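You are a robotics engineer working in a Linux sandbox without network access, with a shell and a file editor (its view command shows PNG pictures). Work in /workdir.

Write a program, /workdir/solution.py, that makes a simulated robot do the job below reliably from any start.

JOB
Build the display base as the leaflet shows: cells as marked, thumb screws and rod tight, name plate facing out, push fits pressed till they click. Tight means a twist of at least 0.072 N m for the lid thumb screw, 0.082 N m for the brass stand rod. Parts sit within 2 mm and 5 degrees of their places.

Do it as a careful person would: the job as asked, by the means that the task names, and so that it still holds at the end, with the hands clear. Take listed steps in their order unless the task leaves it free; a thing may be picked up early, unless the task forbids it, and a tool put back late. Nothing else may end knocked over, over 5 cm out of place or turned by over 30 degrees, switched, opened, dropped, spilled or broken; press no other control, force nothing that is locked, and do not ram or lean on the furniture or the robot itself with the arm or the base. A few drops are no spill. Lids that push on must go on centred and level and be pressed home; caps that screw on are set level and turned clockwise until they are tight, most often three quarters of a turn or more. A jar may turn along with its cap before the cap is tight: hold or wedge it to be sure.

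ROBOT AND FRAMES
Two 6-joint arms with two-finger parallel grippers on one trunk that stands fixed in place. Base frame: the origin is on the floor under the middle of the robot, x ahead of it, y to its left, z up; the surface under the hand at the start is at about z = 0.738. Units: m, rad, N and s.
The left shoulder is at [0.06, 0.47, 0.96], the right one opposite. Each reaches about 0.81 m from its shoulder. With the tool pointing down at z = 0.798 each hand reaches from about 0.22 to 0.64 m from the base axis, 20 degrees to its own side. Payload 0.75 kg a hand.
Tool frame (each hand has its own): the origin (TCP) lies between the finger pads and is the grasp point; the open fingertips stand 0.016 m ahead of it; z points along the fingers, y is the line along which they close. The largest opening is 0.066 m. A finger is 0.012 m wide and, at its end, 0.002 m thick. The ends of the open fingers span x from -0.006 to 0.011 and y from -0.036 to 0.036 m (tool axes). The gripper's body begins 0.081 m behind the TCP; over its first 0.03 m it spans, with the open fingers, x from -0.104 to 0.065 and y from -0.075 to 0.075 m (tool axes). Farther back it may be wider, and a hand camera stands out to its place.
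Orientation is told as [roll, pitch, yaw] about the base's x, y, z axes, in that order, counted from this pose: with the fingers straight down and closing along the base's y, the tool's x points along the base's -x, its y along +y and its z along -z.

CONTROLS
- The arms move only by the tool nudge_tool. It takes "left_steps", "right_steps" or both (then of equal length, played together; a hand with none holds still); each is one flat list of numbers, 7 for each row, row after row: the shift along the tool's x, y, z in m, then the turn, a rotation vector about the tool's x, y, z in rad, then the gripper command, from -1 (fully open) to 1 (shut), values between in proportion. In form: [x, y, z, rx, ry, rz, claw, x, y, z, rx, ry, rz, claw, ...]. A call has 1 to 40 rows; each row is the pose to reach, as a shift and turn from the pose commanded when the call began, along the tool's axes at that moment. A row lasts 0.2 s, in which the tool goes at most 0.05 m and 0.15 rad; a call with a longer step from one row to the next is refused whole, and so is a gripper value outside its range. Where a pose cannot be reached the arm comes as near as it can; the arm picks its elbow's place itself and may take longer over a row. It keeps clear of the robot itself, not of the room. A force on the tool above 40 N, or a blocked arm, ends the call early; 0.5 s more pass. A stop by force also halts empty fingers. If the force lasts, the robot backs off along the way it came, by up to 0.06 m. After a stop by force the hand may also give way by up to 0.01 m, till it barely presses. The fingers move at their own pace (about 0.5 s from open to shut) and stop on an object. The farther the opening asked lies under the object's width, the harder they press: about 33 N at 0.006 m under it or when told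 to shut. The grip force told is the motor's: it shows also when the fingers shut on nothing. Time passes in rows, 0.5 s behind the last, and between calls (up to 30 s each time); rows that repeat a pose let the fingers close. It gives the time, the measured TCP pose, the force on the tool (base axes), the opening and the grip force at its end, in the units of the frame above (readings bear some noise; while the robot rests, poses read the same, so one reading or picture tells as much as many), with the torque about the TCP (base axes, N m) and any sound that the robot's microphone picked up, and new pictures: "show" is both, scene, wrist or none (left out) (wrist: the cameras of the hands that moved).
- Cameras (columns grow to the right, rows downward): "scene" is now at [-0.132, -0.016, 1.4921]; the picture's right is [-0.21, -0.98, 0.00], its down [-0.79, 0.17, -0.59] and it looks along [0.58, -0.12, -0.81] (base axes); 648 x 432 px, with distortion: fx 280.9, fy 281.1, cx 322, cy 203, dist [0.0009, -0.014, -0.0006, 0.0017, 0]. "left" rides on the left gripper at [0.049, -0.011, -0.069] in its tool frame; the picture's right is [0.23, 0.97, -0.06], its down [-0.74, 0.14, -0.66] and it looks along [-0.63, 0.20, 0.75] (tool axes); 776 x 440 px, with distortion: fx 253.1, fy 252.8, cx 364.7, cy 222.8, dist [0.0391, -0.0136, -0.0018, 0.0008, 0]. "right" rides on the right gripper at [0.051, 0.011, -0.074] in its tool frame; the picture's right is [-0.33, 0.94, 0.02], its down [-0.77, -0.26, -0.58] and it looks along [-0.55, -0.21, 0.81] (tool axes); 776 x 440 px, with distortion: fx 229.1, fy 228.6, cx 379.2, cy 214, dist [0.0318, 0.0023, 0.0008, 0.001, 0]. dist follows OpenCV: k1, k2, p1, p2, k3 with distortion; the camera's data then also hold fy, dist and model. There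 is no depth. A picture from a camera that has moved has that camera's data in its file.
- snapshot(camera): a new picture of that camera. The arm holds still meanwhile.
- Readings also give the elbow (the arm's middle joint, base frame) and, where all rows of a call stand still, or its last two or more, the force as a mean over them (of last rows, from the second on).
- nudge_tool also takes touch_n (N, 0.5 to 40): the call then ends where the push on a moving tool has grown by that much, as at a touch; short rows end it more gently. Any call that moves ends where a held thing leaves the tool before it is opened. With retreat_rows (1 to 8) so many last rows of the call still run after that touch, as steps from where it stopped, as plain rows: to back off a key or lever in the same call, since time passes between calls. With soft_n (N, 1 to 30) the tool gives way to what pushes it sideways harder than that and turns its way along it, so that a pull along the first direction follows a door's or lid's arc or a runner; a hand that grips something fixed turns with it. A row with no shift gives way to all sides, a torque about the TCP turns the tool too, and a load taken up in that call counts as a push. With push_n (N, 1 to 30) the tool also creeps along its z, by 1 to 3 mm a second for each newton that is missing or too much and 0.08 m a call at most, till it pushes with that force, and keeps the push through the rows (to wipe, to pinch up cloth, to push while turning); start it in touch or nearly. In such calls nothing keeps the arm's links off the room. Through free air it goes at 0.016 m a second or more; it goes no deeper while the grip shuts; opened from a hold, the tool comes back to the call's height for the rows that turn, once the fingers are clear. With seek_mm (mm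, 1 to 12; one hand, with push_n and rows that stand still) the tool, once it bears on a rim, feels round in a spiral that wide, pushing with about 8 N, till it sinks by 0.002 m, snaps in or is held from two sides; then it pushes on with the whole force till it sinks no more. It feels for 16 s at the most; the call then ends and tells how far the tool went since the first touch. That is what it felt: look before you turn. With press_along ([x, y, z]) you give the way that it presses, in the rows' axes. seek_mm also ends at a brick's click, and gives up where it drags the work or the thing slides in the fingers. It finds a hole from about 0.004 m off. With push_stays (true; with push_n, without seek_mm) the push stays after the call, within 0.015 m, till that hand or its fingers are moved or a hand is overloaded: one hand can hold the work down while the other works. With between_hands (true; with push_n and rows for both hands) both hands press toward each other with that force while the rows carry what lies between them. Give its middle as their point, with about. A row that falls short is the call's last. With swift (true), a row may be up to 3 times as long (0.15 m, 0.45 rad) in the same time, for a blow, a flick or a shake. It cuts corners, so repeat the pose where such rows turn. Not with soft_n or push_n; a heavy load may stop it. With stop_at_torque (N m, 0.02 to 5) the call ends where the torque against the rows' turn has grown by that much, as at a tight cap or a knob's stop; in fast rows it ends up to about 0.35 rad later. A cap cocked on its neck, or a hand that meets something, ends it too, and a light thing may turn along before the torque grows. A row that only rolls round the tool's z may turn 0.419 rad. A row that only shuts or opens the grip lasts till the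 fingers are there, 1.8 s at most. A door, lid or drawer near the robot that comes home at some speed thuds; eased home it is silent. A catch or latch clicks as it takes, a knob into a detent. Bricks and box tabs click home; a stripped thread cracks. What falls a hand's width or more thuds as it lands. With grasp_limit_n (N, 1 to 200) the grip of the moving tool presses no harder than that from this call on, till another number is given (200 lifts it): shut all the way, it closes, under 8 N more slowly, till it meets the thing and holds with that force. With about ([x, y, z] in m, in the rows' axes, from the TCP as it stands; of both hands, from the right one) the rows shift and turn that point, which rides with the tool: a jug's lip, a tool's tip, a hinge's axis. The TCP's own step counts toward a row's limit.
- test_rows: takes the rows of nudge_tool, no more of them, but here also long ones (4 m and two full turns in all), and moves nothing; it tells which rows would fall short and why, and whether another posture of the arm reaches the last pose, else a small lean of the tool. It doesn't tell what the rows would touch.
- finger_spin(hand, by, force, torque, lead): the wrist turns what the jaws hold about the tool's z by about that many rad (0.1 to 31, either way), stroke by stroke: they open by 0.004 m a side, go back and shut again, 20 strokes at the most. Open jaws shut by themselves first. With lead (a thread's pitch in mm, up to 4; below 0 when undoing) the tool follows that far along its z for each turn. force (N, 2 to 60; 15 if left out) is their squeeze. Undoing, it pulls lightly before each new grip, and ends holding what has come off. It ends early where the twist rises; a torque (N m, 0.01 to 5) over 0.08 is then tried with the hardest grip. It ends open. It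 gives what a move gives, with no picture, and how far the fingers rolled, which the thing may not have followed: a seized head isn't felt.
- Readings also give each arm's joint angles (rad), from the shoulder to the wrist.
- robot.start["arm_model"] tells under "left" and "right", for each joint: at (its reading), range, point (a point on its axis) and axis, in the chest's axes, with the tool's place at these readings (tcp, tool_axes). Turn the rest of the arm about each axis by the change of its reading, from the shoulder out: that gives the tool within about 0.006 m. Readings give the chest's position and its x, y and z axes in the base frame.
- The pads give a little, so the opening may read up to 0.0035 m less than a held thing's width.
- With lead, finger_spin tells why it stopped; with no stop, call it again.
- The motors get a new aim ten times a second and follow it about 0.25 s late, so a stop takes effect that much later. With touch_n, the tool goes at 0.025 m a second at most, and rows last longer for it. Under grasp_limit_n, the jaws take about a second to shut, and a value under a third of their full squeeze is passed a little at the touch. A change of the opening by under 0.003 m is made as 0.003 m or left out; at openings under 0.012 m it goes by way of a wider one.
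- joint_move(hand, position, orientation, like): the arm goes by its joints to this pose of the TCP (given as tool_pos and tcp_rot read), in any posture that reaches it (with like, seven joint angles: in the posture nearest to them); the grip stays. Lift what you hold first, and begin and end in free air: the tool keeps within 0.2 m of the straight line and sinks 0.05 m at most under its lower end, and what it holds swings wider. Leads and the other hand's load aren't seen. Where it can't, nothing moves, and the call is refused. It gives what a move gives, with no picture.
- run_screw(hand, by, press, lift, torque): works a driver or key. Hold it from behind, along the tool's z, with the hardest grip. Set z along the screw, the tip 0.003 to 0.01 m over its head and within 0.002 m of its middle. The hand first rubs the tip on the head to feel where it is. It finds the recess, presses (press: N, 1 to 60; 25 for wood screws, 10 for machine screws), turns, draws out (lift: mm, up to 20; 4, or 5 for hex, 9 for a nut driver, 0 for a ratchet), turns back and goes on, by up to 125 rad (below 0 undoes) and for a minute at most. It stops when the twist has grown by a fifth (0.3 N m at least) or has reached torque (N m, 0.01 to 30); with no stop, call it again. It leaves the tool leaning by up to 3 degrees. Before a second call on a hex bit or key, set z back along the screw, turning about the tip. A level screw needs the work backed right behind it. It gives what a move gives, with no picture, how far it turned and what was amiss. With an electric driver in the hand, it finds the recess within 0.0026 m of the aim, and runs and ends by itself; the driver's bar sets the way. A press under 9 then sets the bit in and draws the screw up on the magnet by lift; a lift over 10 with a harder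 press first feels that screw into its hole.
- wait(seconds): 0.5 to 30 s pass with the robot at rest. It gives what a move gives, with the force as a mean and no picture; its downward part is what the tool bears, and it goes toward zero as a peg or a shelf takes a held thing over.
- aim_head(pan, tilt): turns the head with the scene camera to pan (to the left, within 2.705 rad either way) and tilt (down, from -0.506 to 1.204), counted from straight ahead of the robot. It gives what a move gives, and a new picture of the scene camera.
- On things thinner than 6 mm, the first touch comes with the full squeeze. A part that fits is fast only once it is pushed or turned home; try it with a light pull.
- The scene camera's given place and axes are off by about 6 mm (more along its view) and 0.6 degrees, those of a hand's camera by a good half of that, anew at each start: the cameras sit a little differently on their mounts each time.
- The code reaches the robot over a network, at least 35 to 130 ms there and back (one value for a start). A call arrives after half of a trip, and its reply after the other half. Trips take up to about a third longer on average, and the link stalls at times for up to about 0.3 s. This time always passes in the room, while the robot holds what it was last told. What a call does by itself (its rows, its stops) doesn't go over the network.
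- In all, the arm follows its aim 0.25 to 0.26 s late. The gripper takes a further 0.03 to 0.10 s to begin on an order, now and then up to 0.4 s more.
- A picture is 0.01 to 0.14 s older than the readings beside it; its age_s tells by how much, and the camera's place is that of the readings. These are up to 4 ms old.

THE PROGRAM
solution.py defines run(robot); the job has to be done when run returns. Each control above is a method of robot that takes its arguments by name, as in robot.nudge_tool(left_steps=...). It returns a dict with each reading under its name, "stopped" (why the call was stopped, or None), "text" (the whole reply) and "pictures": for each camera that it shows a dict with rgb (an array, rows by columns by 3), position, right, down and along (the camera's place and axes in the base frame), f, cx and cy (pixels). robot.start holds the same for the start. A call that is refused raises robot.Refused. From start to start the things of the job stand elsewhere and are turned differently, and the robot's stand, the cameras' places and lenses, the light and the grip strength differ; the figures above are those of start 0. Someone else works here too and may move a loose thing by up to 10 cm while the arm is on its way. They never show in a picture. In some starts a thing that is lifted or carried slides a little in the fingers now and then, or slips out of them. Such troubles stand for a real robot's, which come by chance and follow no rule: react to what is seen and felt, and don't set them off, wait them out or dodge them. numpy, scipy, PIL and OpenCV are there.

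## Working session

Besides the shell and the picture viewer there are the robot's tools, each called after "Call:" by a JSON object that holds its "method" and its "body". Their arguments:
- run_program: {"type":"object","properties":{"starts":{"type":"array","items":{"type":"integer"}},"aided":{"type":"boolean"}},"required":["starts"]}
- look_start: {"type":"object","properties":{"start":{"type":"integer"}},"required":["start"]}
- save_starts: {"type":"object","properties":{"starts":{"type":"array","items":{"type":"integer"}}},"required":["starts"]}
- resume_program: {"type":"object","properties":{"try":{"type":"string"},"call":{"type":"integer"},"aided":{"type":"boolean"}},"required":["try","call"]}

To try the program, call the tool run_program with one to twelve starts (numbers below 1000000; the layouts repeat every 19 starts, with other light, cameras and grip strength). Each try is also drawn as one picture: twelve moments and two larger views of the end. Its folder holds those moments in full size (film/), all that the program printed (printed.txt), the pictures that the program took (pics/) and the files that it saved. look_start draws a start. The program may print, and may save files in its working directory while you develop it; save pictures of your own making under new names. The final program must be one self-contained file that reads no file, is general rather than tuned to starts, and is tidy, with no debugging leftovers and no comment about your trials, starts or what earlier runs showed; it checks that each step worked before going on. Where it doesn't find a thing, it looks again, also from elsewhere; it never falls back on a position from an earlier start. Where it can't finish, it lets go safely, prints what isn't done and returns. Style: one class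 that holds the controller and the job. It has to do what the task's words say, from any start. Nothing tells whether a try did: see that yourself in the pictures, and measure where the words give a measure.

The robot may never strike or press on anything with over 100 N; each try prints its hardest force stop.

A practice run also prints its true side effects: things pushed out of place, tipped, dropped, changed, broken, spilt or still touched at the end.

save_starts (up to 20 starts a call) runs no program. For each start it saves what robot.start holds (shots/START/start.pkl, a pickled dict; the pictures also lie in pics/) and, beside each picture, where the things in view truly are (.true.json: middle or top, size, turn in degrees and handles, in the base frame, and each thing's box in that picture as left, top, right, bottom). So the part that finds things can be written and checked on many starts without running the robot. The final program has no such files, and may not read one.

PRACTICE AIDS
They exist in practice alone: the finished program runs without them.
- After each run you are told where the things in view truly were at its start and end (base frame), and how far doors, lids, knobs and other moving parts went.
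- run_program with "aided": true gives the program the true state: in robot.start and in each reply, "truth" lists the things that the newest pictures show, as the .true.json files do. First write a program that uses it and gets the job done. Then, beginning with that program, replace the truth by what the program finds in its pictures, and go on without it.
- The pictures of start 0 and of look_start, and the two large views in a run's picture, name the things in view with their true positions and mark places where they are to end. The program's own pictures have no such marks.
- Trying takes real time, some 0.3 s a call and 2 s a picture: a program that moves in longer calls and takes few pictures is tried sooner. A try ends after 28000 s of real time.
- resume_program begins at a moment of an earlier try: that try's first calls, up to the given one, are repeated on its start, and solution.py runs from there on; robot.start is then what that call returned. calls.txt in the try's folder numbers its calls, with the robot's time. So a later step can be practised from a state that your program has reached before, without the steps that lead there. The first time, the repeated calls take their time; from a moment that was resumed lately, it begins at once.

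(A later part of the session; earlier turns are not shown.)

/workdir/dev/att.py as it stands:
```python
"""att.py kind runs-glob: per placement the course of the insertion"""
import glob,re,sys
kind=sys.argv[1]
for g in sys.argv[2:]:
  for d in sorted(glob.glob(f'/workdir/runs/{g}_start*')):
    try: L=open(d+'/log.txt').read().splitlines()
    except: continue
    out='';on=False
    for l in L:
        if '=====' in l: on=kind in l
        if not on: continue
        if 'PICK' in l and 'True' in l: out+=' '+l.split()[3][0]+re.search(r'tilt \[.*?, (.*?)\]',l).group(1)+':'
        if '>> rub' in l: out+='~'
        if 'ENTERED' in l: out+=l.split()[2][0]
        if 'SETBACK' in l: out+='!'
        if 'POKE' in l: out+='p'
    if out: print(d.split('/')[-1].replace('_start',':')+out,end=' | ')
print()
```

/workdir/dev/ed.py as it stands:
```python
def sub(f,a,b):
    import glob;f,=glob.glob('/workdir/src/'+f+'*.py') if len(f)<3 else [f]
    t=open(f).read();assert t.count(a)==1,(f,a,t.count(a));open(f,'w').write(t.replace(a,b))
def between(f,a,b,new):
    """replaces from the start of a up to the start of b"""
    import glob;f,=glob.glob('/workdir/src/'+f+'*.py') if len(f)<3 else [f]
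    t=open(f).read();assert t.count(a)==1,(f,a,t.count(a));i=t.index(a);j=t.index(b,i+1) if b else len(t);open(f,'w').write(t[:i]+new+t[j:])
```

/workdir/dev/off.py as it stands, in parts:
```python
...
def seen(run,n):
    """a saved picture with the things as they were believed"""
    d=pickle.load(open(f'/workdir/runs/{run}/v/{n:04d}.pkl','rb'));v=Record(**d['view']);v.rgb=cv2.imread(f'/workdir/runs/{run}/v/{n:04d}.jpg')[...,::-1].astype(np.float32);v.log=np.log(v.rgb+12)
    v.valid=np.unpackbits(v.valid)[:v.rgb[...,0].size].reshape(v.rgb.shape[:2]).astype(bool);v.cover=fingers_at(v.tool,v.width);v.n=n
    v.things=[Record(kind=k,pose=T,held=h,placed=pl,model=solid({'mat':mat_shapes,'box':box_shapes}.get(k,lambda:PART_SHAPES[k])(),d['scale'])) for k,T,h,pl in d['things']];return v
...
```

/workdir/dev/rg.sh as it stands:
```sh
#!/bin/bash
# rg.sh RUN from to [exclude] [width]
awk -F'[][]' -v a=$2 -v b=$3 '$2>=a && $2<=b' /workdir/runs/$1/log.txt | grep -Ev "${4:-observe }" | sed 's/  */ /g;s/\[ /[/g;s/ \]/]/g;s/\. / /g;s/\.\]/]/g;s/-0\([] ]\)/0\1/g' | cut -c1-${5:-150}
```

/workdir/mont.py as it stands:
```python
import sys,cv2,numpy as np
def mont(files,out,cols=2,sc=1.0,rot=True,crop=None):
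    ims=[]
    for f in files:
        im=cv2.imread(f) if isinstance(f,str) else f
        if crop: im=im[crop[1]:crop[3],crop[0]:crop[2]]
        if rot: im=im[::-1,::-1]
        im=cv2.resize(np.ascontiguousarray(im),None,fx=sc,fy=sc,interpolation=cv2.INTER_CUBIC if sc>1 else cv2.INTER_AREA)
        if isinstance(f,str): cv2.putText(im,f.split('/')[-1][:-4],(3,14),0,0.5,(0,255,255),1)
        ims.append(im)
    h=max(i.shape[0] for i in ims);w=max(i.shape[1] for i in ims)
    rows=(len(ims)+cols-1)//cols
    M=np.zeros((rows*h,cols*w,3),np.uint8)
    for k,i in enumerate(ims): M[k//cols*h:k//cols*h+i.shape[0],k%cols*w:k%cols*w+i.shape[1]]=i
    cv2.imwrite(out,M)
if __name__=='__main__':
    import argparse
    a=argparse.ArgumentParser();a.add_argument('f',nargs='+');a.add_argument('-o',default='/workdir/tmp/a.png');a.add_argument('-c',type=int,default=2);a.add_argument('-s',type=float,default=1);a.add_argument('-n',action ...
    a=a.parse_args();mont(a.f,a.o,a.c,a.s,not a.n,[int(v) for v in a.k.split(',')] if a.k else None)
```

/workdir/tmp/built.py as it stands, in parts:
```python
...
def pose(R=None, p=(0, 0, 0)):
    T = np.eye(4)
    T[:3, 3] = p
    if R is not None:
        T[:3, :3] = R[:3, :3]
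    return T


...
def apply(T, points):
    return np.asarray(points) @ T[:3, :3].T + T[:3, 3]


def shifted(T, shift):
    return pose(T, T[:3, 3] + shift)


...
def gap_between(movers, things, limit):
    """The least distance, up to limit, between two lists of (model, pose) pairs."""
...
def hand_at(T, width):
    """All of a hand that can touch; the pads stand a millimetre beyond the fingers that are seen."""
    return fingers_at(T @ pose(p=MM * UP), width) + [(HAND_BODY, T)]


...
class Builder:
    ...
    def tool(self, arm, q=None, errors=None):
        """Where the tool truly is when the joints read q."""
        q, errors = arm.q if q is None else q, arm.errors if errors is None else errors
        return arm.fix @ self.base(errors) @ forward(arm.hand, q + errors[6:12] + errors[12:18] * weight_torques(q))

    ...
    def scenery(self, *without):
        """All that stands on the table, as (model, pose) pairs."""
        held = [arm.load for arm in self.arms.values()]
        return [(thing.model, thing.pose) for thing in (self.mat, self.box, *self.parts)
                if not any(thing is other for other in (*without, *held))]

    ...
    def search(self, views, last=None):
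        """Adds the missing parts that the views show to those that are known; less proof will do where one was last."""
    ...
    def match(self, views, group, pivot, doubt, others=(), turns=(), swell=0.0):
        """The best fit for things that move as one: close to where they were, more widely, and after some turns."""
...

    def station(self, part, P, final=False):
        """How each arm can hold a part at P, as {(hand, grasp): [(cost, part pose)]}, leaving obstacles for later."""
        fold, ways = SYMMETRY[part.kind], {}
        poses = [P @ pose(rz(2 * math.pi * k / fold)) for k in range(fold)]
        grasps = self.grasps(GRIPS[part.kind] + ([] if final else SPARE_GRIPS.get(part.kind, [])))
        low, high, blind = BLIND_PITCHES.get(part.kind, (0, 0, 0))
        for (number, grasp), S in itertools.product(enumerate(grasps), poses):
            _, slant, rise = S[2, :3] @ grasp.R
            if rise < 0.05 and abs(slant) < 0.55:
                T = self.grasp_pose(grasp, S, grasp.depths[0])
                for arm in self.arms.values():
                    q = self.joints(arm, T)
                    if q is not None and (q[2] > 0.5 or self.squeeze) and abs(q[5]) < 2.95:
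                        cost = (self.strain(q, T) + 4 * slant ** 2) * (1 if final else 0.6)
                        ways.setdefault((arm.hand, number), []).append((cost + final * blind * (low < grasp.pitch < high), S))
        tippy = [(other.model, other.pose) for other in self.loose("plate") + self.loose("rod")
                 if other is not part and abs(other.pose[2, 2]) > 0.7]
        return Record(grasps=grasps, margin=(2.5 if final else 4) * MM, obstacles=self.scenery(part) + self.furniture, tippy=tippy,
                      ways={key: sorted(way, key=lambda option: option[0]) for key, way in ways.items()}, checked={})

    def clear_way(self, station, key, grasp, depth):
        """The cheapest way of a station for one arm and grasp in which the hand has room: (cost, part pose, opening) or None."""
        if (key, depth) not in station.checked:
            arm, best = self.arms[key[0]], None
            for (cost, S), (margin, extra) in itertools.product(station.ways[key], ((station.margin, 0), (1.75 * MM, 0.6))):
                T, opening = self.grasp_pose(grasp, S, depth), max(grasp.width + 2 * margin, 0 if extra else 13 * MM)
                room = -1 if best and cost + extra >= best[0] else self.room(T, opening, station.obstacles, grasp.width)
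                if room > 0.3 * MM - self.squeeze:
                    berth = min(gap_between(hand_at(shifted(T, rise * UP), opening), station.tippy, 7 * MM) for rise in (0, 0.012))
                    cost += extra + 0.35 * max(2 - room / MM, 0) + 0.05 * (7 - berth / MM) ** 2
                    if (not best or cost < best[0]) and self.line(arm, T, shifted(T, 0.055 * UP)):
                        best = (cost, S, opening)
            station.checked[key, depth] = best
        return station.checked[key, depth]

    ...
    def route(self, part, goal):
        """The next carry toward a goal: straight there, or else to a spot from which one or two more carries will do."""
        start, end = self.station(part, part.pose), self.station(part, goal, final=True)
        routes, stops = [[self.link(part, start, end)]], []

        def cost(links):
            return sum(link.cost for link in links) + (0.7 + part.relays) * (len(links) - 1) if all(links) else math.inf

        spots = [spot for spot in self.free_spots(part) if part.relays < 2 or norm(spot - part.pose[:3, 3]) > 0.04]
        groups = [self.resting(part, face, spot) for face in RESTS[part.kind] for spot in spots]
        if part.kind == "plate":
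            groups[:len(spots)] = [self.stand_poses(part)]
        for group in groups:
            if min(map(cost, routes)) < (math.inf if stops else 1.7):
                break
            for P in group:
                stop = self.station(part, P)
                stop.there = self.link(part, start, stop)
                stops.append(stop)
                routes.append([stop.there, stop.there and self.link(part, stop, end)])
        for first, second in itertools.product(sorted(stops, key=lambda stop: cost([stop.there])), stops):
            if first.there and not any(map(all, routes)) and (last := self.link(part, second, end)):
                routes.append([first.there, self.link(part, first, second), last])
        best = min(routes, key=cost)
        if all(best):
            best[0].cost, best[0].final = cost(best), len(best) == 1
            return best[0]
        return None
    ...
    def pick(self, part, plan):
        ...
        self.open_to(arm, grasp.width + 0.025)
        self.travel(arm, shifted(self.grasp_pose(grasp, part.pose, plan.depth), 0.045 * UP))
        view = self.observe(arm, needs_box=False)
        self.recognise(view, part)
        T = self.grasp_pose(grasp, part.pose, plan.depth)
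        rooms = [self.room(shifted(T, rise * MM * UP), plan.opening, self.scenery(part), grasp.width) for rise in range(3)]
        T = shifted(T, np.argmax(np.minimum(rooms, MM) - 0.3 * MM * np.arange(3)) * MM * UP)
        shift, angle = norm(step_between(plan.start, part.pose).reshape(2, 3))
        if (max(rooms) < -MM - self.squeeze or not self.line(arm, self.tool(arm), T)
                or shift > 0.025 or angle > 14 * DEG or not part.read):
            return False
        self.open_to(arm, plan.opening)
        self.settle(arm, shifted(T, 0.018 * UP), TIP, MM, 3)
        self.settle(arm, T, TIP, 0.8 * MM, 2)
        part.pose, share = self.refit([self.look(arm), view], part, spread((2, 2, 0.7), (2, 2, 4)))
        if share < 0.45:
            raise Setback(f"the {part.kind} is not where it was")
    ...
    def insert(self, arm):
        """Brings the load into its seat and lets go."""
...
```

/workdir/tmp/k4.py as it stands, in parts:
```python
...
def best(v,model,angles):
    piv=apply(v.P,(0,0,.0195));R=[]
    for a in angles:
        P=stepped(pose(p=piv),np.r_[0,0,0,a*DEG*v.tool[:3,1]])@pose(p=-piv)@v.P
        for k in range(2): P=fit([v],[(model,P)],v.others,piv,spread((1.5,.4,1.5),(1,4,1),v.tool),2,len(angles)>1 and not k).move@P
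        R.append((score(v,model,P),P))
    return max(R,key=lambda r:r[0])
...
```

```bash
cd /workdir && bash dev/rg.sh 046_start111 336 362 'observe' 170; echo; bash dev/rg.sh 046_start113 324 350 'observe' 170; python dev/att.py screw 045 046 | cut -c1-200
```

```text
[336] >> press 0 [-96.1 -114.3 3.9] w 14.4 F [-0.2 1.7 2]
[337] grip 23.5 -> 23.2 0.0
[338] follow r 6 to [-94.8 -116.5 54] miss [0.3 -0.7 -1.5 -0.2 -0.2 -0.2] F [-0.1 0.2 -5]
[338] PICK screw left cost 1.1 True [0 0 19.6] 3.5 tilt [40, -30] at [-82.5 -129 1]
[339] follow r 24 to [425.1 -254.9 283.6] miss [-0.8 0.7 0.6 0.1 -0.1 0.4] F [3.4 0.2 0.9]
[340] follow l 21 to [-103.1 -107.1 59.5] miss [0.1 0.8 -0.4 0.1 0.3 0.1] F [-5.6 5.8 2.1]
[341] fit screw 0.90 109 [2.3 1 0 0.9 1 -7.8] crop 66
[342] follow l 7 to [-98.7 -102.5 32.6] miss [-0.1 1.2 -0.7 0.2 0.1 -0.1] F [-7.9 7.3 3.2]
[343] follow l 1 to [-98.5 -103.5 34.2] miss [0 0.2 0.8 -0.1 0 0.1] F [5.9 -5.6 -2]
[344] follow l 5 to [-97.1 -102.8 22.9] miss [1.4 0.9 7.7 0.1 -0.5 -0.2] F [-9.1 11.4 12.4]
[345] follow l 3 to [-96.7 -102.5 22.7] miss [1.8 1.2 7.4 0.4 -1 -0.5] F [-1.4 5.3 15.8]
[346] fit screw 0.87 169 [-0.2 0.3 0 0.1 0.1 0] crop 67
[347] grip 0.0 -> 14.1 29.0
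[348] follow l 7 to [-96.9 -101.3 65.7] miss [-0.3 1.1 -0.8 0.2 0.5 0.1] F [3.7 -3.2 -2.9]
[349] held screw 0.95 113 [1.3 1.2 -0.8 -5.3 1.7 3.1] crop 68
[350] follow l 26 to [-86 -0.2 97.5] miss [1.4 -0.8 0 0.1 -0.2 -0.2] F [1.7 -1.3 2.3]
[351] held screw 0.90 114 [-0.1 0.1 -0.1 -1.1 -0.1 0.7] crop 69
[352] follow l 6 to [-88.1 -1 72.9] miss [-0.6 -0.1 -0.5 0 0.3 0] F [2.1 -1.9 2]
[353] held screw 0.90 113 [-0.1 0 0 -0.9 -0.2 0.5] crop 70
[354] follow l 7 to [-90 -1 67.5] miss [0.8 0.2 -1 -0.1 0.1 -0.1] F [7.5 -6.9 -3.6]
[355] follow l 1 to [-92.2 -2.4 65.4] miss [-1.5 -1.4 -1.5 -0.3 0.4 -0.2] F [-2.2 2.1 0.2]
[356] follow l 3 to [-90.9 -0.7 68.8] miss [0 0.5 0.3 0.3 0.1 0] F [7.8 -6.9 -4.1]
[357] follow l 3 to [-91.5 -1 62.9] miss [-0.6 0.2 -1.6 -0.1 0.1 0.2] F [1 -1.1 1.8]
[358] TEXT stopped in row 9 (left hand): the held thing left the tool; the commanded pose is now the measured one
[358] >> rub 2 [-1.8 3.3 7.1 1.6 -7.8 0] w 0.0 F [-1.3 0.3 0.3] 
[358] SETBACK the left arm was stopped in row 9 (left hand): the held thing left the tool; the commanded pose is now the measured one halted<send<bear<rub<drag_in<thread_
[358] ENTERED True [-1.8 3.3 7.1 1.6 -7.8 0] TRUE [-80 -1 37] yaw 107.0 tilt 0 box [0.483, -0.082] -90.0
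[359] >> press 0 [-1.8 3.3 7.1 1.6 -7.8 0] w 0.0 F [-0.1 0.9 0] 
[360] grip 6.0 -> 6.1 0.0
[361] follow l 7 to [-95.6 2.4 97.9] miss [0 0.2 -3 -0.3 0.5 0.1] F [1.5 -1.6 -3.1]

[324] >> press 0 [-96.2 -98.2 2.7] w 13.7 F [2.3 2.1 -1.5]
[325] grip 22.9 -> 22.7 0.1
[326] follow r 6 to [-94.9 -99.1 54.7] miss [0.1 0.9 0.4 0.2 0 -0.2] F [0.1 1.2 -3.7]
[326] PICK screw left cost 1.24 True [0 0 18.8] 3.5 tilt [40, -30] at [-82.5 -112.3 1.2]
[327] follow r 24 to [396.3 -267.5 283.3] miss [-0.7 0.8 0.3 -0.1 0 0.3] F [3.3 -0.5 0.6]
[328] follow l 21 to [-102.7 -92 60.7] miss [0.2 0 1 0 -0.1 0] F [-5.6 4.3 1.6]
[329] fit screw 0.81 154 [1.3 1.2 0 0.5 0.6 -4.6] crop 62
[330] follow l 6 to [-100.6 -89.7 32.3] miss [-0.1 0.2 -0.6 0 -0.1 0.2] F [-6.4 5.9 1.5]
[331] follow l 5 to [-99.1 -89.3 21.6] miss [1.4 0.6 6.6 0.2 -0.4 -0.1] F [-10.9 13.4 11.4]
[332] follow l 3 to [-98.8 -88.9 21.4] miss [1.7 1 6.4 0.2 -0.9 -0.7] F [-10.1 11.8 12.4]
[333] fit screw 0.61 237 [1.2 0.7 -0.1 0.4 0.3 0.5] crop 63
[334] grip 0.0 -> 13.7 33.1
[335] follow l 7 to [-98.5 -87.7 65.7] miss [0.2 0.8 0.9 0.3 -0.1 0.1] F [5.3 -4.6 -3.8]
[336] held screw 0.83 169 [0.7 0.1 0 -0.6 2.6 0.4] crop 64
[337] follow l 26 to [-86.8 -4.2 95.6] miss [-0.6 -0.6 -0.6 0 0.3 0] F [0.6 0.1 3.2]
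[338] held screw 0.79 168 [-0.1 0 0 0 -0.6 0] crop 65
[339] follow l 6 to [-85.8 -3 71.4] miss [-0.6 -0.4 -0.7 0 0 0] F [0.9 -1 2.2]
[340] held screw 0.84 171 [-0.1 0.2 0 -0.8 -0.4 0.5] crop 66
[341] follow l 7 to [-88.3 -3.9 65.2] miss [-0.3 -0.9 -1.5 -0.1 0.2 0.1] F [6.7 -6.8 -3.3]
[342] follow l 1 to [-87.4 -3.3 66.2] miss [0.6 -0.1 0.6 0.1 -0.3 -0.1] F [1 -1 -1]
[343] follow l 1 to [-87.5 -2.8 66.2] miss [0.6 0.3 0.5 -0.2 -0.3 0.3] F [1.3 -2.8 -1.1]
[344] follow l 3 to [-88.5 -3.1 61.9] miss [-0.5 -0.1 -0.8 0 0.1 -0.1] F [-2.9 2.7 1.1]
[345] >> rub 2 [-1.6 -1 6.8 2.1 -7.6 -0.5] w 13.7 F [6.5 -6.9 -3.1] 
[346] TEXT stopped in row 11 (left hand): the held thing left the tool; the commanded pose is now the measured one
[346] >> rub 2 [-1.8 -0.3 7.9 0.7 -3.2 -0.1] w 0.0 F [-0.3 1.2 1.2] 
[346] SETBACK the left arm was stopped in row 11 (left hand): the held thing left the tool; the commanded pose is now the measured one halted<send<bear<rub<drag_in<thread
[346] ENTERED True [-1.8 -0.3 7.9 0.7 -3.2 -0.1] TRUE [-77.5 0.5 35] yaw 137.0 tilt 0 box [0.47, -0.087] -83.0
[347] >> press 0 [-1.8 -0.3 7.9 0.7 -3.2 -0.2] w 0.0 F [1.6 -1.8 1.3] 
[348] grip 6.0 -> 5.9 0.0
[349] follow l 7 to [-90.2 -3.1 96.8] miss [-0.6 -0.2 -4.5 -0.1 0.4 -0.1] F [0.4 -0.6 -4.3]
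045:101 r-22:~~~T r-22: r-38:~~T | 045:102 r-45:~~~T r-22:~~T | 045:103 r-45:~~T r-30:~~T | 045:104 r-45:~~T r-45:~~T | 045:105 r-45:~~T r-30:~~T | 045:106 r-60:~~T l-38:~~!T! l-30:~~!T!!!!!! | 045:10
```

```bash
cd /workdir && export OMP_NUM_THREADS=1 OPENBLAS_NUM_THREADS=1 && cat > tmp/bl.py <<'E'
import sys;sys.path.insert(0,'/workdir/dev')
from off import *
A=[]
for run,n in (('046_start111',346),('046_start113',333)):
    v=seen(run,n)
    print(run,(v.tool[:3,3]*1e3).round(1),v.tool[:3,:3].round(2).tolist(),'tip',(apply(v.tool,TIP)*1e3).round(1),'cam',(v.pose[:3,3]*1e3).round(),v.q.round(2))
    for t in v.things:
        g=[gap_between([h],[(t.model,t.pose)],.05)*1e3 for h in hand_at(v.tool,v.width)]
        if min(g)<45: print('  ',t.kind,np.round(g,1))
    A.append(cv2.resize(v.rgb[::-1,::-1,::-1].astype(np.uint8),None,fx=1,fy=1))
cv2.imwrite('/workdir/tmp/a.png',np.hstack(A))
E
python tmp/bl.py; cat dev/fv.py | head -20; cat > tmp/bk.py <<'E'
import re,glob,collections
n=collections.Counter()
for f in sorted(glob.glob('/workdir/runs/0[34]*/log.txt')):
    L=[l for l in open(f).read().split('\n') if 'observe' not in l];pick=None
    for i,l in enumerate(L):
        if 'PICK' in l: pick=l
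        if pick and re.match(r'\[\d+\] grip 0.0',l) and 'follow' in L[i-2]:
            m=re.search(r'miss \[(.*?)\] F \[(.*?)\]',L[i-2]);v=[float(x) for x in m.group(1).split()]
            k=pick.split()[2];n[k]+=1
            if v[2]>3.2: print(f.split('/')[3],re.sub(' +',' ',pick)[:110],'|',v[:3],re.sub(' +',' ',m.group(2)),l.split()[4])
            pick=None
print(n)
E
python tmp/bk.py | cut -c1-190
```

```text
046_start111 [ -96.7 -102.5   22.7] [[0.45, -0.81, 0.38], [-0.63, -0.59, -0.51], [0.63, -0.01, -0.77]] tip [ -88.8 -113.1   12.5] cam [-88. -89. 114.] [-0.76  1.07  0.93 -0.63  1.33 -1.16]
   mat [ 9.7  9.4 20.6]
   box [ 1.3 41.8 22.4]
   lid [ 7.7 47.2 22.5]
   cell [40.7 50.  30. ]
   cell [50.  50.  35.4]
   cell [30.6 50.  43.5]
   screw [ 4.9  0.6 50. ]
046_start113 [-98.8 -88.9  21.4] [[0.49, -0.77, 0.42], [-0.59, -0.64, -0.49], [0.64, -0.01, -0.77]] tip [-90.2 -99.   11.4] cam [-95. -77. 106.] [-0.75  1.02  1.05 -0.76  1.21 -1.17]
   mat [ 8.4  8.3 22.9]
   box [ 0.3 34.2 22.1]
   lid [ 6.9 39.3 21.9]
   mount [50.  50.  43.9]
   cell [48.3 50.  29. ]
   cell [37.1 50.  39.5]
   cell [34.6 50.  50. ]
   cap [50.  31.8 50. ]
   screw [ 4.5  1.  50. ]
import sys;sys.path.insert(0,'/workdir/dev')
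from off import *
ims=[]
for a in sys.argv[1:]:
    r,n=a.split(':');n=max(k for k in (int(os.path.basename(f)[:4]) for f in glob.glob(f'/workdir/runs/{r}/v/*.pkl')) if k<=int(n));v=seen(r,n);im=(255*(v.rgb[...,::-1]/255)**.8).astype(np.uint8).copy()
    for p in visible_edges(v,[(t.model,t.pose) for t in v.things],(),6).pixel: cv2.circle(im,tuple(int(x*8) for x in p),5,(0,255,0),-1,cv2.LINE_AA,3)
    ims.append(im)
show(ims,2)
030_start7 [164] PICK screw right cost 2.03 True [ 0. 0. 19.6] 3.5 tilt [44, -45] at [189.1 -65.1 7.5] | [-2.3, 1.0, 6.1] -14.2 -8.6 27.5 14.3
034_start22 [394] PICK rod right cost 2.92 True [ 0. 0. 47.6] 3.5 tilt [10, -75] at [11. 29.9 25.5] | [-1.5, 0.3, 7.1] -10. -9.2 16.9 10.2
035_start19 [390] PICK lamp right cost 0.71 True [0. 0. 9.8] 6.0 tilt [-30, -30] at [-242.8 -129.1 0.7] | [-1.0, 0.7, 4.1]  4.1 7.2 -3.5 16.1
040_start60 [308] PICK mount left cost 0.82 False [ 0. 0. 16.6] 6.0 tilt [7, 7] at [-323.4 137.8 -8.5] | [1.4, 3.3, 3.7] 11.2 -7. -2.9 28.9
042_start46 [118] PICK plate right cost 5.37 True [ 0. 0. 11.2] -4.5 tilt [45, -45] at [-130.9 -118.1 1.6] | [-1.3, 2.7, 3.6] -4. -5.3 9.3 56.6
042_start47 [105] PICK plate right cost 8.33 False [ 0. 0. 11.1] -2.5 tilt [-15, -15] at [ 235.1 -133.6 0.2] | [-2.4, 2.0, 6.6] -12.8 -14.1 32.8 56.5
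043_start47 [433] PICK plate right cost 6.49 False [ 0. 0. 11.2] -4.5 tilt [38, -52] at [ 78.8 -120.1 0.7] | [0.1, 2.7, 4.0] -5. -7.4 14.1 0.0
043_start47 [477] PICK plate right cost 6.76 False [13. 0. 11.2] -2.5 tilt [2, 0] at [ 77. -146. -2.1] | [0.0, 1.9, 3.5] -1.6 -1. 8.9 21.3
043_start47 [498] PICK plate right cost 6.25 False [ 0. 0. 11.2] -4.5 tilt [37, -52] at [ 75.9 -118.7 0.7] | [-0.6, 3.4, 3.5] -4.9 -7.7 12.1 56.5
043_start47 [532] PICK plate right cost 5.35 False [ 0. 0. 11.2] -4.5 tilt [37, -52] at [ 76. -116.3 1.6] | [-0.5, 3.1, 4.5] -6.1 -8.4 15.7 0.0
045_start101 [868] PICK mount right cost 0.21 True [ 0. 0. 16.2] 6.0 tilt [7, 7] at [-50.7 107. 0.2] | [-1.8, 1.4, 3.4]  3.9 2. -2.9 27.9
045_start107 [165] PICK board right cost 0.9 True [ 4.8 -15.3 6.7] 2.0 tilt [-28, -22] at [-244.2 -94.2 4.7] | [-3.4, 2.3, 6.0] -0.5 -0.7 -2.9 16.0
045_start107 [192] PICK flasher right cost 0.58 True [0. 0. 4.8] 0.5 tilt [-15, -15] at [-143.2 -80.1 -0.1] | [-3.2, 1.2, 6.0]  0.5 -0.4 15.6 0.0
046_start111 [338] PICK screw left cost 1.1 True [ 0. 0. 19.6] 3.5 tilt [40, -30] at [ -82.5 -129. 1. ] | [1.8, 1.2, 7.4] -1.4 5.3 15.8 14.1
046_start113 [326] PICK screw left cost 1.24 True [ 0. 0. 18.8] 3.5 tilt [40, -30] at [ -82.5 -112.3 1.2] | [1.7, 1.0, 6.4] -10.1 11.8 12.4 13.7
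046_start114 [558] PICK lamp right cost 0.71 True [0. 0. 9.8] 6.0 tilt [-30, -30] at [-241.7 -129. 0.1] | [-2.0, 0.4, 3.8] -0.3 -0.8 -1.1 16.4
Counter({'screw': 207, 'plate': 205, 'cell': 155, 'lamp': 133, 'lid': 91, 'rod': 79, 'flasher': 61, 'board': 59, 'mount': 49, 'cap': 46})
```

View /workdir/tmp/a.png

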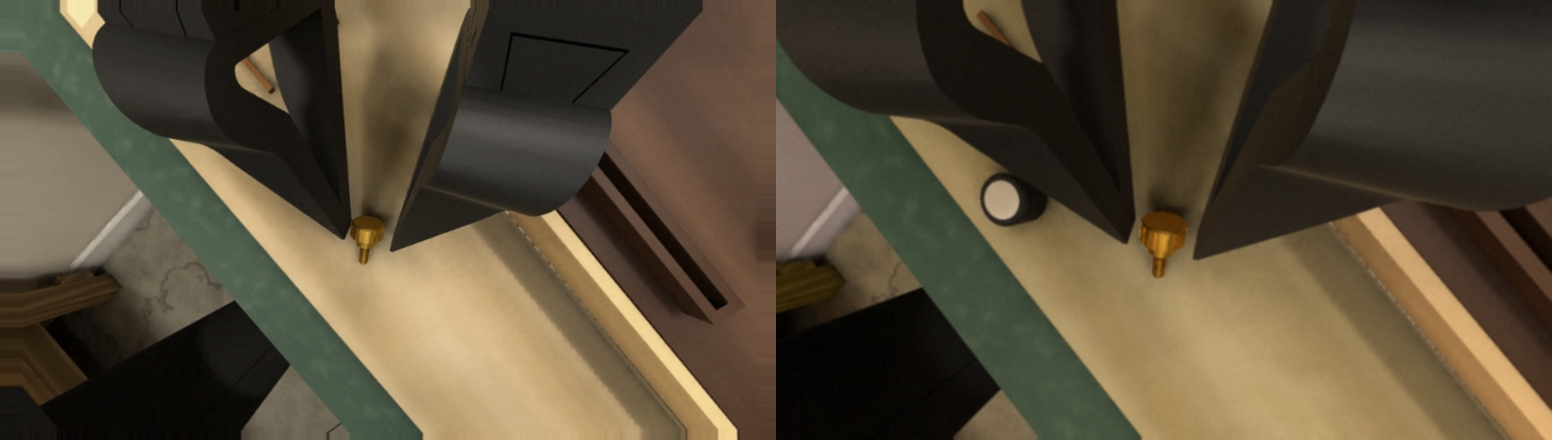

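```bash
cd /workdir && export OMP_NUM_THREADS=1 OPENBLAS_NUM_THREADS=1 && sed -n 1,23p src/c_models.py; sed -n 1,84p src/b_solid.py; cat > tmp/bl.py <<'E'
import sys;sys.path.insert(0,'/workdir/dev')
from off import *
for run,n in (('046_start111',346),('046_start113',333)):
    v=seen(run,n);th=[(t.model,t.pose) for t in v.things if t.kind in('box','lid')]
    print([round(gap_between(hand_at(shifted(v.tool,-k*MM*UP),v.width)[:1],th,.05)*1e3,1) for k in range(-4,14)])
E
python tmp/bl.py | sed 's/np.float64//g'
```

```text
# ---------------------------------------------------------------- the kit, in mm before its scale
# The kit's frame: origin under the box's middle, x to the right, y away from the robot, z up.

BAYS = (-28, 0, 28)
TABLE_LEVEL = -9
RACK_HOLES = ((150, -106.3), (150, -58.1))
ROD_STAND = (-345.1, 48.8)
PLATE_STAND = (245, -120)


def finger_shapes(side):
    """One finger in the tool's axes, with the inner edge of its tip at y = 0."""
    cuts = [(15.2, -0.9, 8.5, 0, 2), (-40.8, -22.3, 21.2, 5.6, 22), (-54, -27, 30, 7, 27), (-86, -21, 25, 10, 27)]
    shapes = []
    for front, back in zip(cuts, cuts[1:]):
        shape = block("finger", (0, 1), (0, 1), (0, 1), sharp=not shapes)
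        shape.corners = np.array([(cut[1 + i], side * cut[3 + j], cut[0])
                                  for i in (0, 1) for j in (0, 1) for cut in (back, front)], float)
        shapes.append(shape)
    return shapes


FINGERS = {side: solid(finger_shapes(side), 1) for side in (-1, 1)}
# ---------------------------------------------------------------- solid models

# Rough colours beside the mat's, and by how much (in log) their brightness and their hue vary.
COLOURS = {
    "unknown": (120, 110, 95, 0.8, 0.3), "steel": (126, 120, 106, 0.5, 0.1), "chrome": (155, 135, 100, 0.2, 0.05),
    "mat": (215, 185, 135, 0.2, 0.035), "pine": (185, 150, 108, 0.33, 0.06), "beech": (180, 128, 82, 0.33, 0.06),
    "walnut": (108, 80, 60, 0.18, 0.05), "table": (94, 108, 88, 0.25, 0.05), "black": (40, 36, 31, 0.33, 0.08),
    "finger": (30, 29, 27, 0.3, 0.08), "holder": (62, 58, 54, 0.3, 0.1), "brass": (155, 108, 35, 0.45, 0.16),
    "copper": (172, 95, 36, 0.33, 0.16), "blue": (54, 68, 112, 0.23, 0.09), "green": (46, 97, 56, 0.16, 0.13),
    "red": (160, 50, 42, 0.3, 0.16), "white": (237, 233, 202, 0.13, 0.05), "grey": (222, 215, 194, 0.22, 0.055),
}
STUFF = {name: number for number, name in enumerate(COLOURS)}
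TINTS = np.log(np.array(list(COLOURS.values()))[:, :3] + 12)
VARIETY = np.array(list(COLOURS.values()))[:, [3, 4, 4]] * (1, 0.85, 1.2)
CUBE_FACES = ((0, 1, 3, 2), (4, 5, 7, 6), (0, 1, 5, 4), (2, 3, 7, 6), (0, 2, 6, 4), (1, 3, 7, 5))
CUBE_EDGES = [(a, a | bit) for a in range(8) for bit in (1, 2, 4) if not a & bit]


def block(stuff, xs, ys, zs, sharp=True):
    """A cuboid between the given bounds (mm). Only sharp shapes lend their edges to a fit."""
    return Record(stuff=stuff, sharp=sharp, drum=None,
                  corners=np.array(list(itertools.product(sorted(xs), sorted(ys), sorted(zs))), float))


def drum(stuff, x, y, radius, zs, sharp=True):
    """An upright cylinder (mm)."""
    shape = block(stuff, span(x, 2 * radius), span(y, 2 * radius), zs, sharp)
    shape.drum = (x, y, radius, *zs)
    return shape


def span(middle, size):
    return middle - size / 2, middle + size / 2


def paint(z, layer=1):
    """The bounds of a mark on a face at the height z."""
    return z, z + 0.02 * layer


def wire_frame(shape):
    """Points along the edges of a shape (mm), a few mm apart."""
    if shape.drum:
        x, y, radius, low, high = shape.drum
        angle = np.linspace(0, 2 * math.pi, int(2 * radius) + 3, endpoint=False)
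        return np.concatenate([np.c_[x + radius * np.cos(angle), y + radius * np.sin(angle), np.full(len(angle), z)]
                               for z in np.linspace(low, high, int((high - low) / 5) + 2)])
    return np.concatenate([np.linspace(a, b, int(norm(a - b) / 3) + 2 if norm(a - b) < 250 else 2)
                           for a, b in shape.corners[np.array(CUBE_EDGES)]])


def solid(shapes, scale):
    """Turns shapes into arrays (m) for casting rays, drawing edges and measuring gaps."""
    shapes = sorted(shapes, key=lambda shape: shape.drum is not None)
    corners = np.array([shape.corners for shape in shapes]) * scale * MM
    middles = corners.mean(1)
    blocks = sum(shape.drum is None for shape in shapes)
    quads = corners[:blocks][:, np.array(CUBE_FACES)]
    normals = unit(np.cross(quads[:, :, 2] - quads[:, :, 0], quads[:, :, 3] - quads[:, :, 1]) * 1e6)
    normals *= np.sign(((quads.mean(2) - middles[:blocks, None]) * normals).sum(-1))[..., None]
    sharp = np.array([shape.sharp for shape in shapes])
    owners = np.flatnonzero(sharp[:blocks])
    lines = corners[owners][:, np.array(CUBE_EDGES)].reshape(-1, 2, 3)
    owners = np.repeat(owners, len(CUBE_EDGES))
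    flat = np.ptp(corners[:, :, 2], axis=1) < 0.2 * MM
    drawn = ~flat[owners] | (lines[:, :, 2].min(1) > middles[owners, 2])
    frame = np.concatenate([wire_frame(shape) for shape, mark in zip(shapes, flat) if not mark]) * scale * MM
    low, high = corners.min((0, 1)), corners.max((0, 1))
    return Record(stuff=np.array([STUFF[shape.stuff] for shape in shapes]), sharp=sharp, flat=flat, blocks=blocks,
                  unit=scale * MM, frame=frame, low=low, high=high, middle=(low + high) / 2,
                  corners=corners, middles=middles, radii=norm(corners - middles[:, None]).max(1),
                  normals=normals, offsets=(quads.mean(2) * normals).sum(-1), lines=lines[drawn], owners=owners[drawn],
                  drums=np.array([shape.drum for shape in shapes[blocks:]]).reshape(-1, 5) * scale * MM)


def distances(model, points):
    """About how far points (in the model's frame) lie outside of it."""
    depth = (points @ model.normals.reshape(-1, 3).T).reshape(len(points), model.blocks, 6) - model.offsets
    x, y, radius, low, high = model.drums.T
    round_ones = np.maximum(np.hypot(points[:, :1] - x, points[:, 1:2] - y) - radius,
                            np.maximum(low - points[:, 2:], points[:, 2:] - high))
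    return np.c_[depth.max(2), round_ones].min(1)


[(4.4), (3.9), (3.0), (2.2), (1.3), (0.6), (0.4), (0.1), (-0.1), (-0.4), (-0.6), (-0.9), (-1.1), (-1.4), (-1.6), (-1.6), (-1.4), (-1.7)]
[(1.3), (1.1), (0.8), (0.5), (0.3), (0.0), (-0.2), (-0.5), (-0.7), (-1.0), (-1.2), (-1.5), (-1.7), (-2.0), (-2.2), (-2.5), (-2.7), (-3.0)]
```

```bash
cd /workdir && PYTHONPATH=dev python - <<'E'
from ed import *
sub('o','''    def station(self, part, P, final=False):
        """How each arm can hold a part at P, as {(hand, grasp): [(cost, part pose)]}, leaving obstacles for later."""
''','''    def station(self, part, P, final=False, play=0.0):
        """How each arm can hold a part within some play of P, as {(hand, grasp): [(cost, part pose)]}; obstacles come later."""
''')
sub('o','''        return Record(grasps=grasps, margin=(2.5 if final else 4) * MM, obstacles=self.scenery(part) + self.furniture, tippy=tippy,
                      ways={key: sorted(way, key=lambda option: option[0]) for key, way in ways.items()}, checked={})
''','''        return Record(grasps=grasps, margin=(2.5 if final else 4) * MM, play=play, obstacles=self.scenery(part) + self.furniture,
                      tippy=tippy, ways={key: sorted(way, key=lambda option: option[0]) for key, way in ways.items()}, checked={})
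''')
sub('o','''                room = -1 if best and cost + extra >= best[0] else self.room(T, opening, station.obstacles, grasp.width)
''','''                if best and cost + extra >= best[0]:
                    continue
                room = self.room(T, opening + 2 * station.play, station.obstacles, grasp.width)
''')
sub('o','''                stop = self.station(part, P)
''','''                stop = self.station(part, P, play=4 * MM)
''')
sub('p','''max(rooms) < -MM - self.squeeze''','''max(rooms) < -0.4 * MM - self.squeeze''')
E
X='observe|follow . [0-9][0-9]|press 0'; bash dev/rg.sh 046_start109 41 50 "$X" 140; bash dev/rg.sh 046_start109 115 124 "$X" 140;  bash dev/rg.sh 046_start109 700 731 "$X" 140; echo; bash dev/rg.sh 046_start116 590 600 "$X" 140;  bash dev/rg.sh 046_start116 40 53 "$X|follow" 140
```

```text
[43] fit cell 0.95 113 [-0.5 -0.2 0 0.7 -0.2 0.2] crop 0
[44] follow r 6 to [-126.2 -124.9 36.5] miss [0.6 -0.4 -0.2 -0.2 0.1 -0.3] F [1.3 3.5 1.9]
[45] follow r 5 to [-127.6 -124.1 19.8] miss [-0.8 0.3 1.2 0.3 0.1 0.2] F [-3.3 -5.7 0.5]
[46] follow r 1 to [-125.2 -125.5 19.5] miss [1.6 -0.9 -0.3 -0.3 -0.4 -0.3] F [-2.6 -3.9 -0.2]
[47] fit cell 0.86 281 [0 0.1 0.2 0.1 0 -0.1] crop 1
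[48] grip 0.0 -> 11.8 29.2
[49] TEXT stopped in row 6 (right hand): the held thing left the tool; the commanded pose is now the measured one
[49] follow r 7 to [-126 -125.3 60.5] miss [-0.8 0.2 -4 0.1 0.3 0] F [1.4 1.5 0.4]
[49] SETBACK the right arm was stopped in row 6 (right hand): the held thing left the tool; the commanded pose is now the measured one halte
[117] fit cell 0.93 112 [0.7 -0.1 0 0 0.5 0.5] crop 15
[118] follow r 6 to [-83.6 -121.1 39] miss [-0.7 0.3 1.5 -0.2 0.1 0] F [0.8 1.7 0.5]
[119] follow r 5 to [-81.8 -122.6 17.3] miss [1.1 -1.2 -2.1 -0.1 0 -0.2] F [-0.3 -2.1 1.8]
[120] follow r 2 to [-81.1 -121.6 18.9] miss [1.8 -0.2 -0.6 0 -0.6 -0.2] F [-2.1 -4.6 1.6]
[121] fit cell 0.86 261 [-0.1 0 0.4 0 -0.4 0.1] crop 16
[122] grip 0.0 -> 11.9 28.6
[123] TEXT stopped in row 6 (right hand): the held thing left the tool; the commanded pose is now the measured one
[123] follow r 7 to [-82.3 -121.3 59.6] miss [-0.5 -0.4 -4.3 -0.2 0 -0.1] F [1.4 2.9 -0.3]
[123] SETBACK the right arm was stopped in row 6 (right hand): the held thing left the tool; the commanded pose is now the measured one halt
[700] follow l 6 to [-150.2 62 60.5] miss [1.3 1.8 3.5 0.5 -0.5 -0.1] F [6.6 -7 -2.7]
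[700] ROUTE rod True cpu 6
[700] PICK rod left cost 1.73 True [0 0 47.4] 9.0 tilt [30, -60] at [-113.4 62.5 12.9]
[702] fit rod 0.69 187 [5.4 5.1 0 0 -0.2 0] crop 138
[703] follow l 6 to [-168.1 63.2 34.6] miss [0.8 0.3 -0.2 -0.1 -0.2 0] F [-7 3.6 2.9]
[704] follow l 5 to [-168.8 62 16.7] miss [0.1 -0.9 -0.1 -0.3 0.2 -0.2] F [-6.7 4.4 1.9]
[705] follow l 1 to [-169.6 63.5 16.1] miss [-0.7 0.5 -0.5 0.1 0.2 0] F [6.5 -3.9 -2.3]
[706] fit rod 0.49 395 [-0.1 0.6 -1 0.1 3.7 -0.8] crop 139
[707] grip 0.0 -> 10.2 29.4
[708] follow l 7 to [-169.5 63.1 60.4] miss [0 -0.4 -0.8 -0.2 -0.1 0.1] F [6.5 -3.2 -4.8]
[709] held rod 0.95 234 [-2 0 5.4 0.1 5 -0.3] crop 140
[710] TEXT stopped in row 5 (left hand): the held thing left the tool; the commanded pose is now the measured one
[710] SETBACK the left arm was stopped in row 5 (left hand): the held thing left the tool; the commanded pose is now the measured one halted
[710] ENTERED False [-107.2 57.6 94.8 -122.9 2.2 117.4] TRUE [-139 80.4 5] yaw 179.0 tilt 90 box [0.462, -0.102] -87.0
[712] grip 6.0 -> 6.0 0.2
[713] follow l 7 to [-160.3 57.1 160] miss [-0.7 0.3 -3.8 -0.4 0.2 0.4] F [0.7 -0.3 -2.9]
[722] SEARCH 3 [('rod', -141, 67, 6)]
[722] ===== 12 rod t 2088 sim 1561
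[722] ROUTE rod True cpu 6
[722] PICK rod left cost 2.32 True [0 0 61.6] 3.5 tilt [37, -52] at [-77.3 65.5 5.5]
[725] fit rod 0.74 184 [0.1 -0.1 -0.1 0 -0.2 -0.1] crop 141
[726] follow l 6 to [-149.6 67.6 33.3] miss [-0.2 0.4 0.2 0.1 -0.1 0.1] F [-0.5 1.2 1.7]
[727] follow l 5 to [-149.2 67.7 15.4] miss [0.3 0.5 0.3 -0.1 0.1 0] F [-5.3 3.2 1.6]
[728] fit rod 0.53 373 [-0.1 0.1 0.1 0 -0.3 -0.3] crop 142
[729] grip 0.0 -> 10.1 29.4
[730] TEXT stopped in row 7 (left hand): the held thing left the tool; the commanded pose is now the measured one
[730] follow l 7 to [-148.8 68.4 58.7] miss [-0.6 0 -2.3 0 0.1 0.2] F [-0.6 0.1 0.3]
[730] SETBACK the left arm was stopped in row 7 (left hand): the held thing left the tool; the commanded pose is now the measured one halted

[590] fit plate 1.00 121 [0.4 -0.4 0 -0.3 0.1 0] crop 113
[590] LETTERS -1.0 0.000 0.000
[590] PLATE text faces [0 0 -1] up [1 0 0]
[590] PICK plate right cost 6.15 False [0 0 11.3] -4.5 tilt [-45, 45] at [61.1 -122.9 1.7]
[592] fit plate 1.00 144 [1 -0.1 -0.1 0.7 -2 -0.7] crop 114
[593] follow r 6 to [85 -123.1 35.8] miss [-0.6 0 -1.6 0.1 -0.1 0] F [0 -1.2 1.3]
[594] follow r 5 to [86.1 -123.2 18.1] miss [0.4 -0.1 -1.2 -0.2 -0.1 -0.2] F [-2.7 -2 2.8]
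[595] fit plate 1.00 301 [-0.3 -0.1 -0.2 -0.2 0.5 0.2] crop 115
[596] follow r 3 to [83.1 -121.1 17.9] miss [0.3 2 1.8 0 0.2 -0.4] F [-2.4 -5.4 9.1]
[597] >> press 2 [74.4 -121 3.6] w 65.7 F [0.4 1.1 1.9]
[598] grip 0.0 -> 57.4 27.2
[599] TEXT stopped in row 7 (right hand): the held thing left the tool; the commanded pose is now the measured one
[599] follow r 7 to [83.2 -123 59.5] miss [0.3 -1.9 -3.5 -0.2 -0.1 0] F [-1.4 0.8 1.4]
[599] SETBACK the right arm was stopped in row 7 (right hand): the held thing left the tool; the commanded pose is now the measured one halt
[41] calib True [0 0 0.1 0 0 0] scale 0.9427
[41] SEARCH 18 [('lid', 210, 35, 8), ('board', -267, -84, 21), ('mount', 26, 110, 12), ('rod', -325, 47, 65), ('cell', -278, -146, 7), ('cel
[41] MARKS [1, 1, 1]
[41] ===== 0 cell t 93 sim 101
[41] PICK cell right cost 0.21 True [0 0 -10.4] 3.0 tilt [0, 0] at [114.1 -122 6.4]
[44] fit cell 0.97 112 [-0.1 0.1 0 -0.4 -0.1 0] crop 0
[47] fit cell 0.96 254 [0 0 0.2 0.5 0.1 0.1] crop 1
[48] grip 0.0 -> 11.9 26.7
[50] held cell 0.87 167 [-0.1 0 -0.1 0 1.4 0.6] crop 2
[52] held cell 0.80 149 [0.4 0 2.8 -0.1 13.3 -0.4] crop 3
[52] SETBACK the right arm can't reach that far slide<settle<insert<place<build
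[52] ENTERED False [0.3 -1.1 34.1 -0.1 13 0.4] TRUE [-39.5 -27.3 52] yaw -89.0 tilt 14 box [0.434, -0.055] -89.0
```

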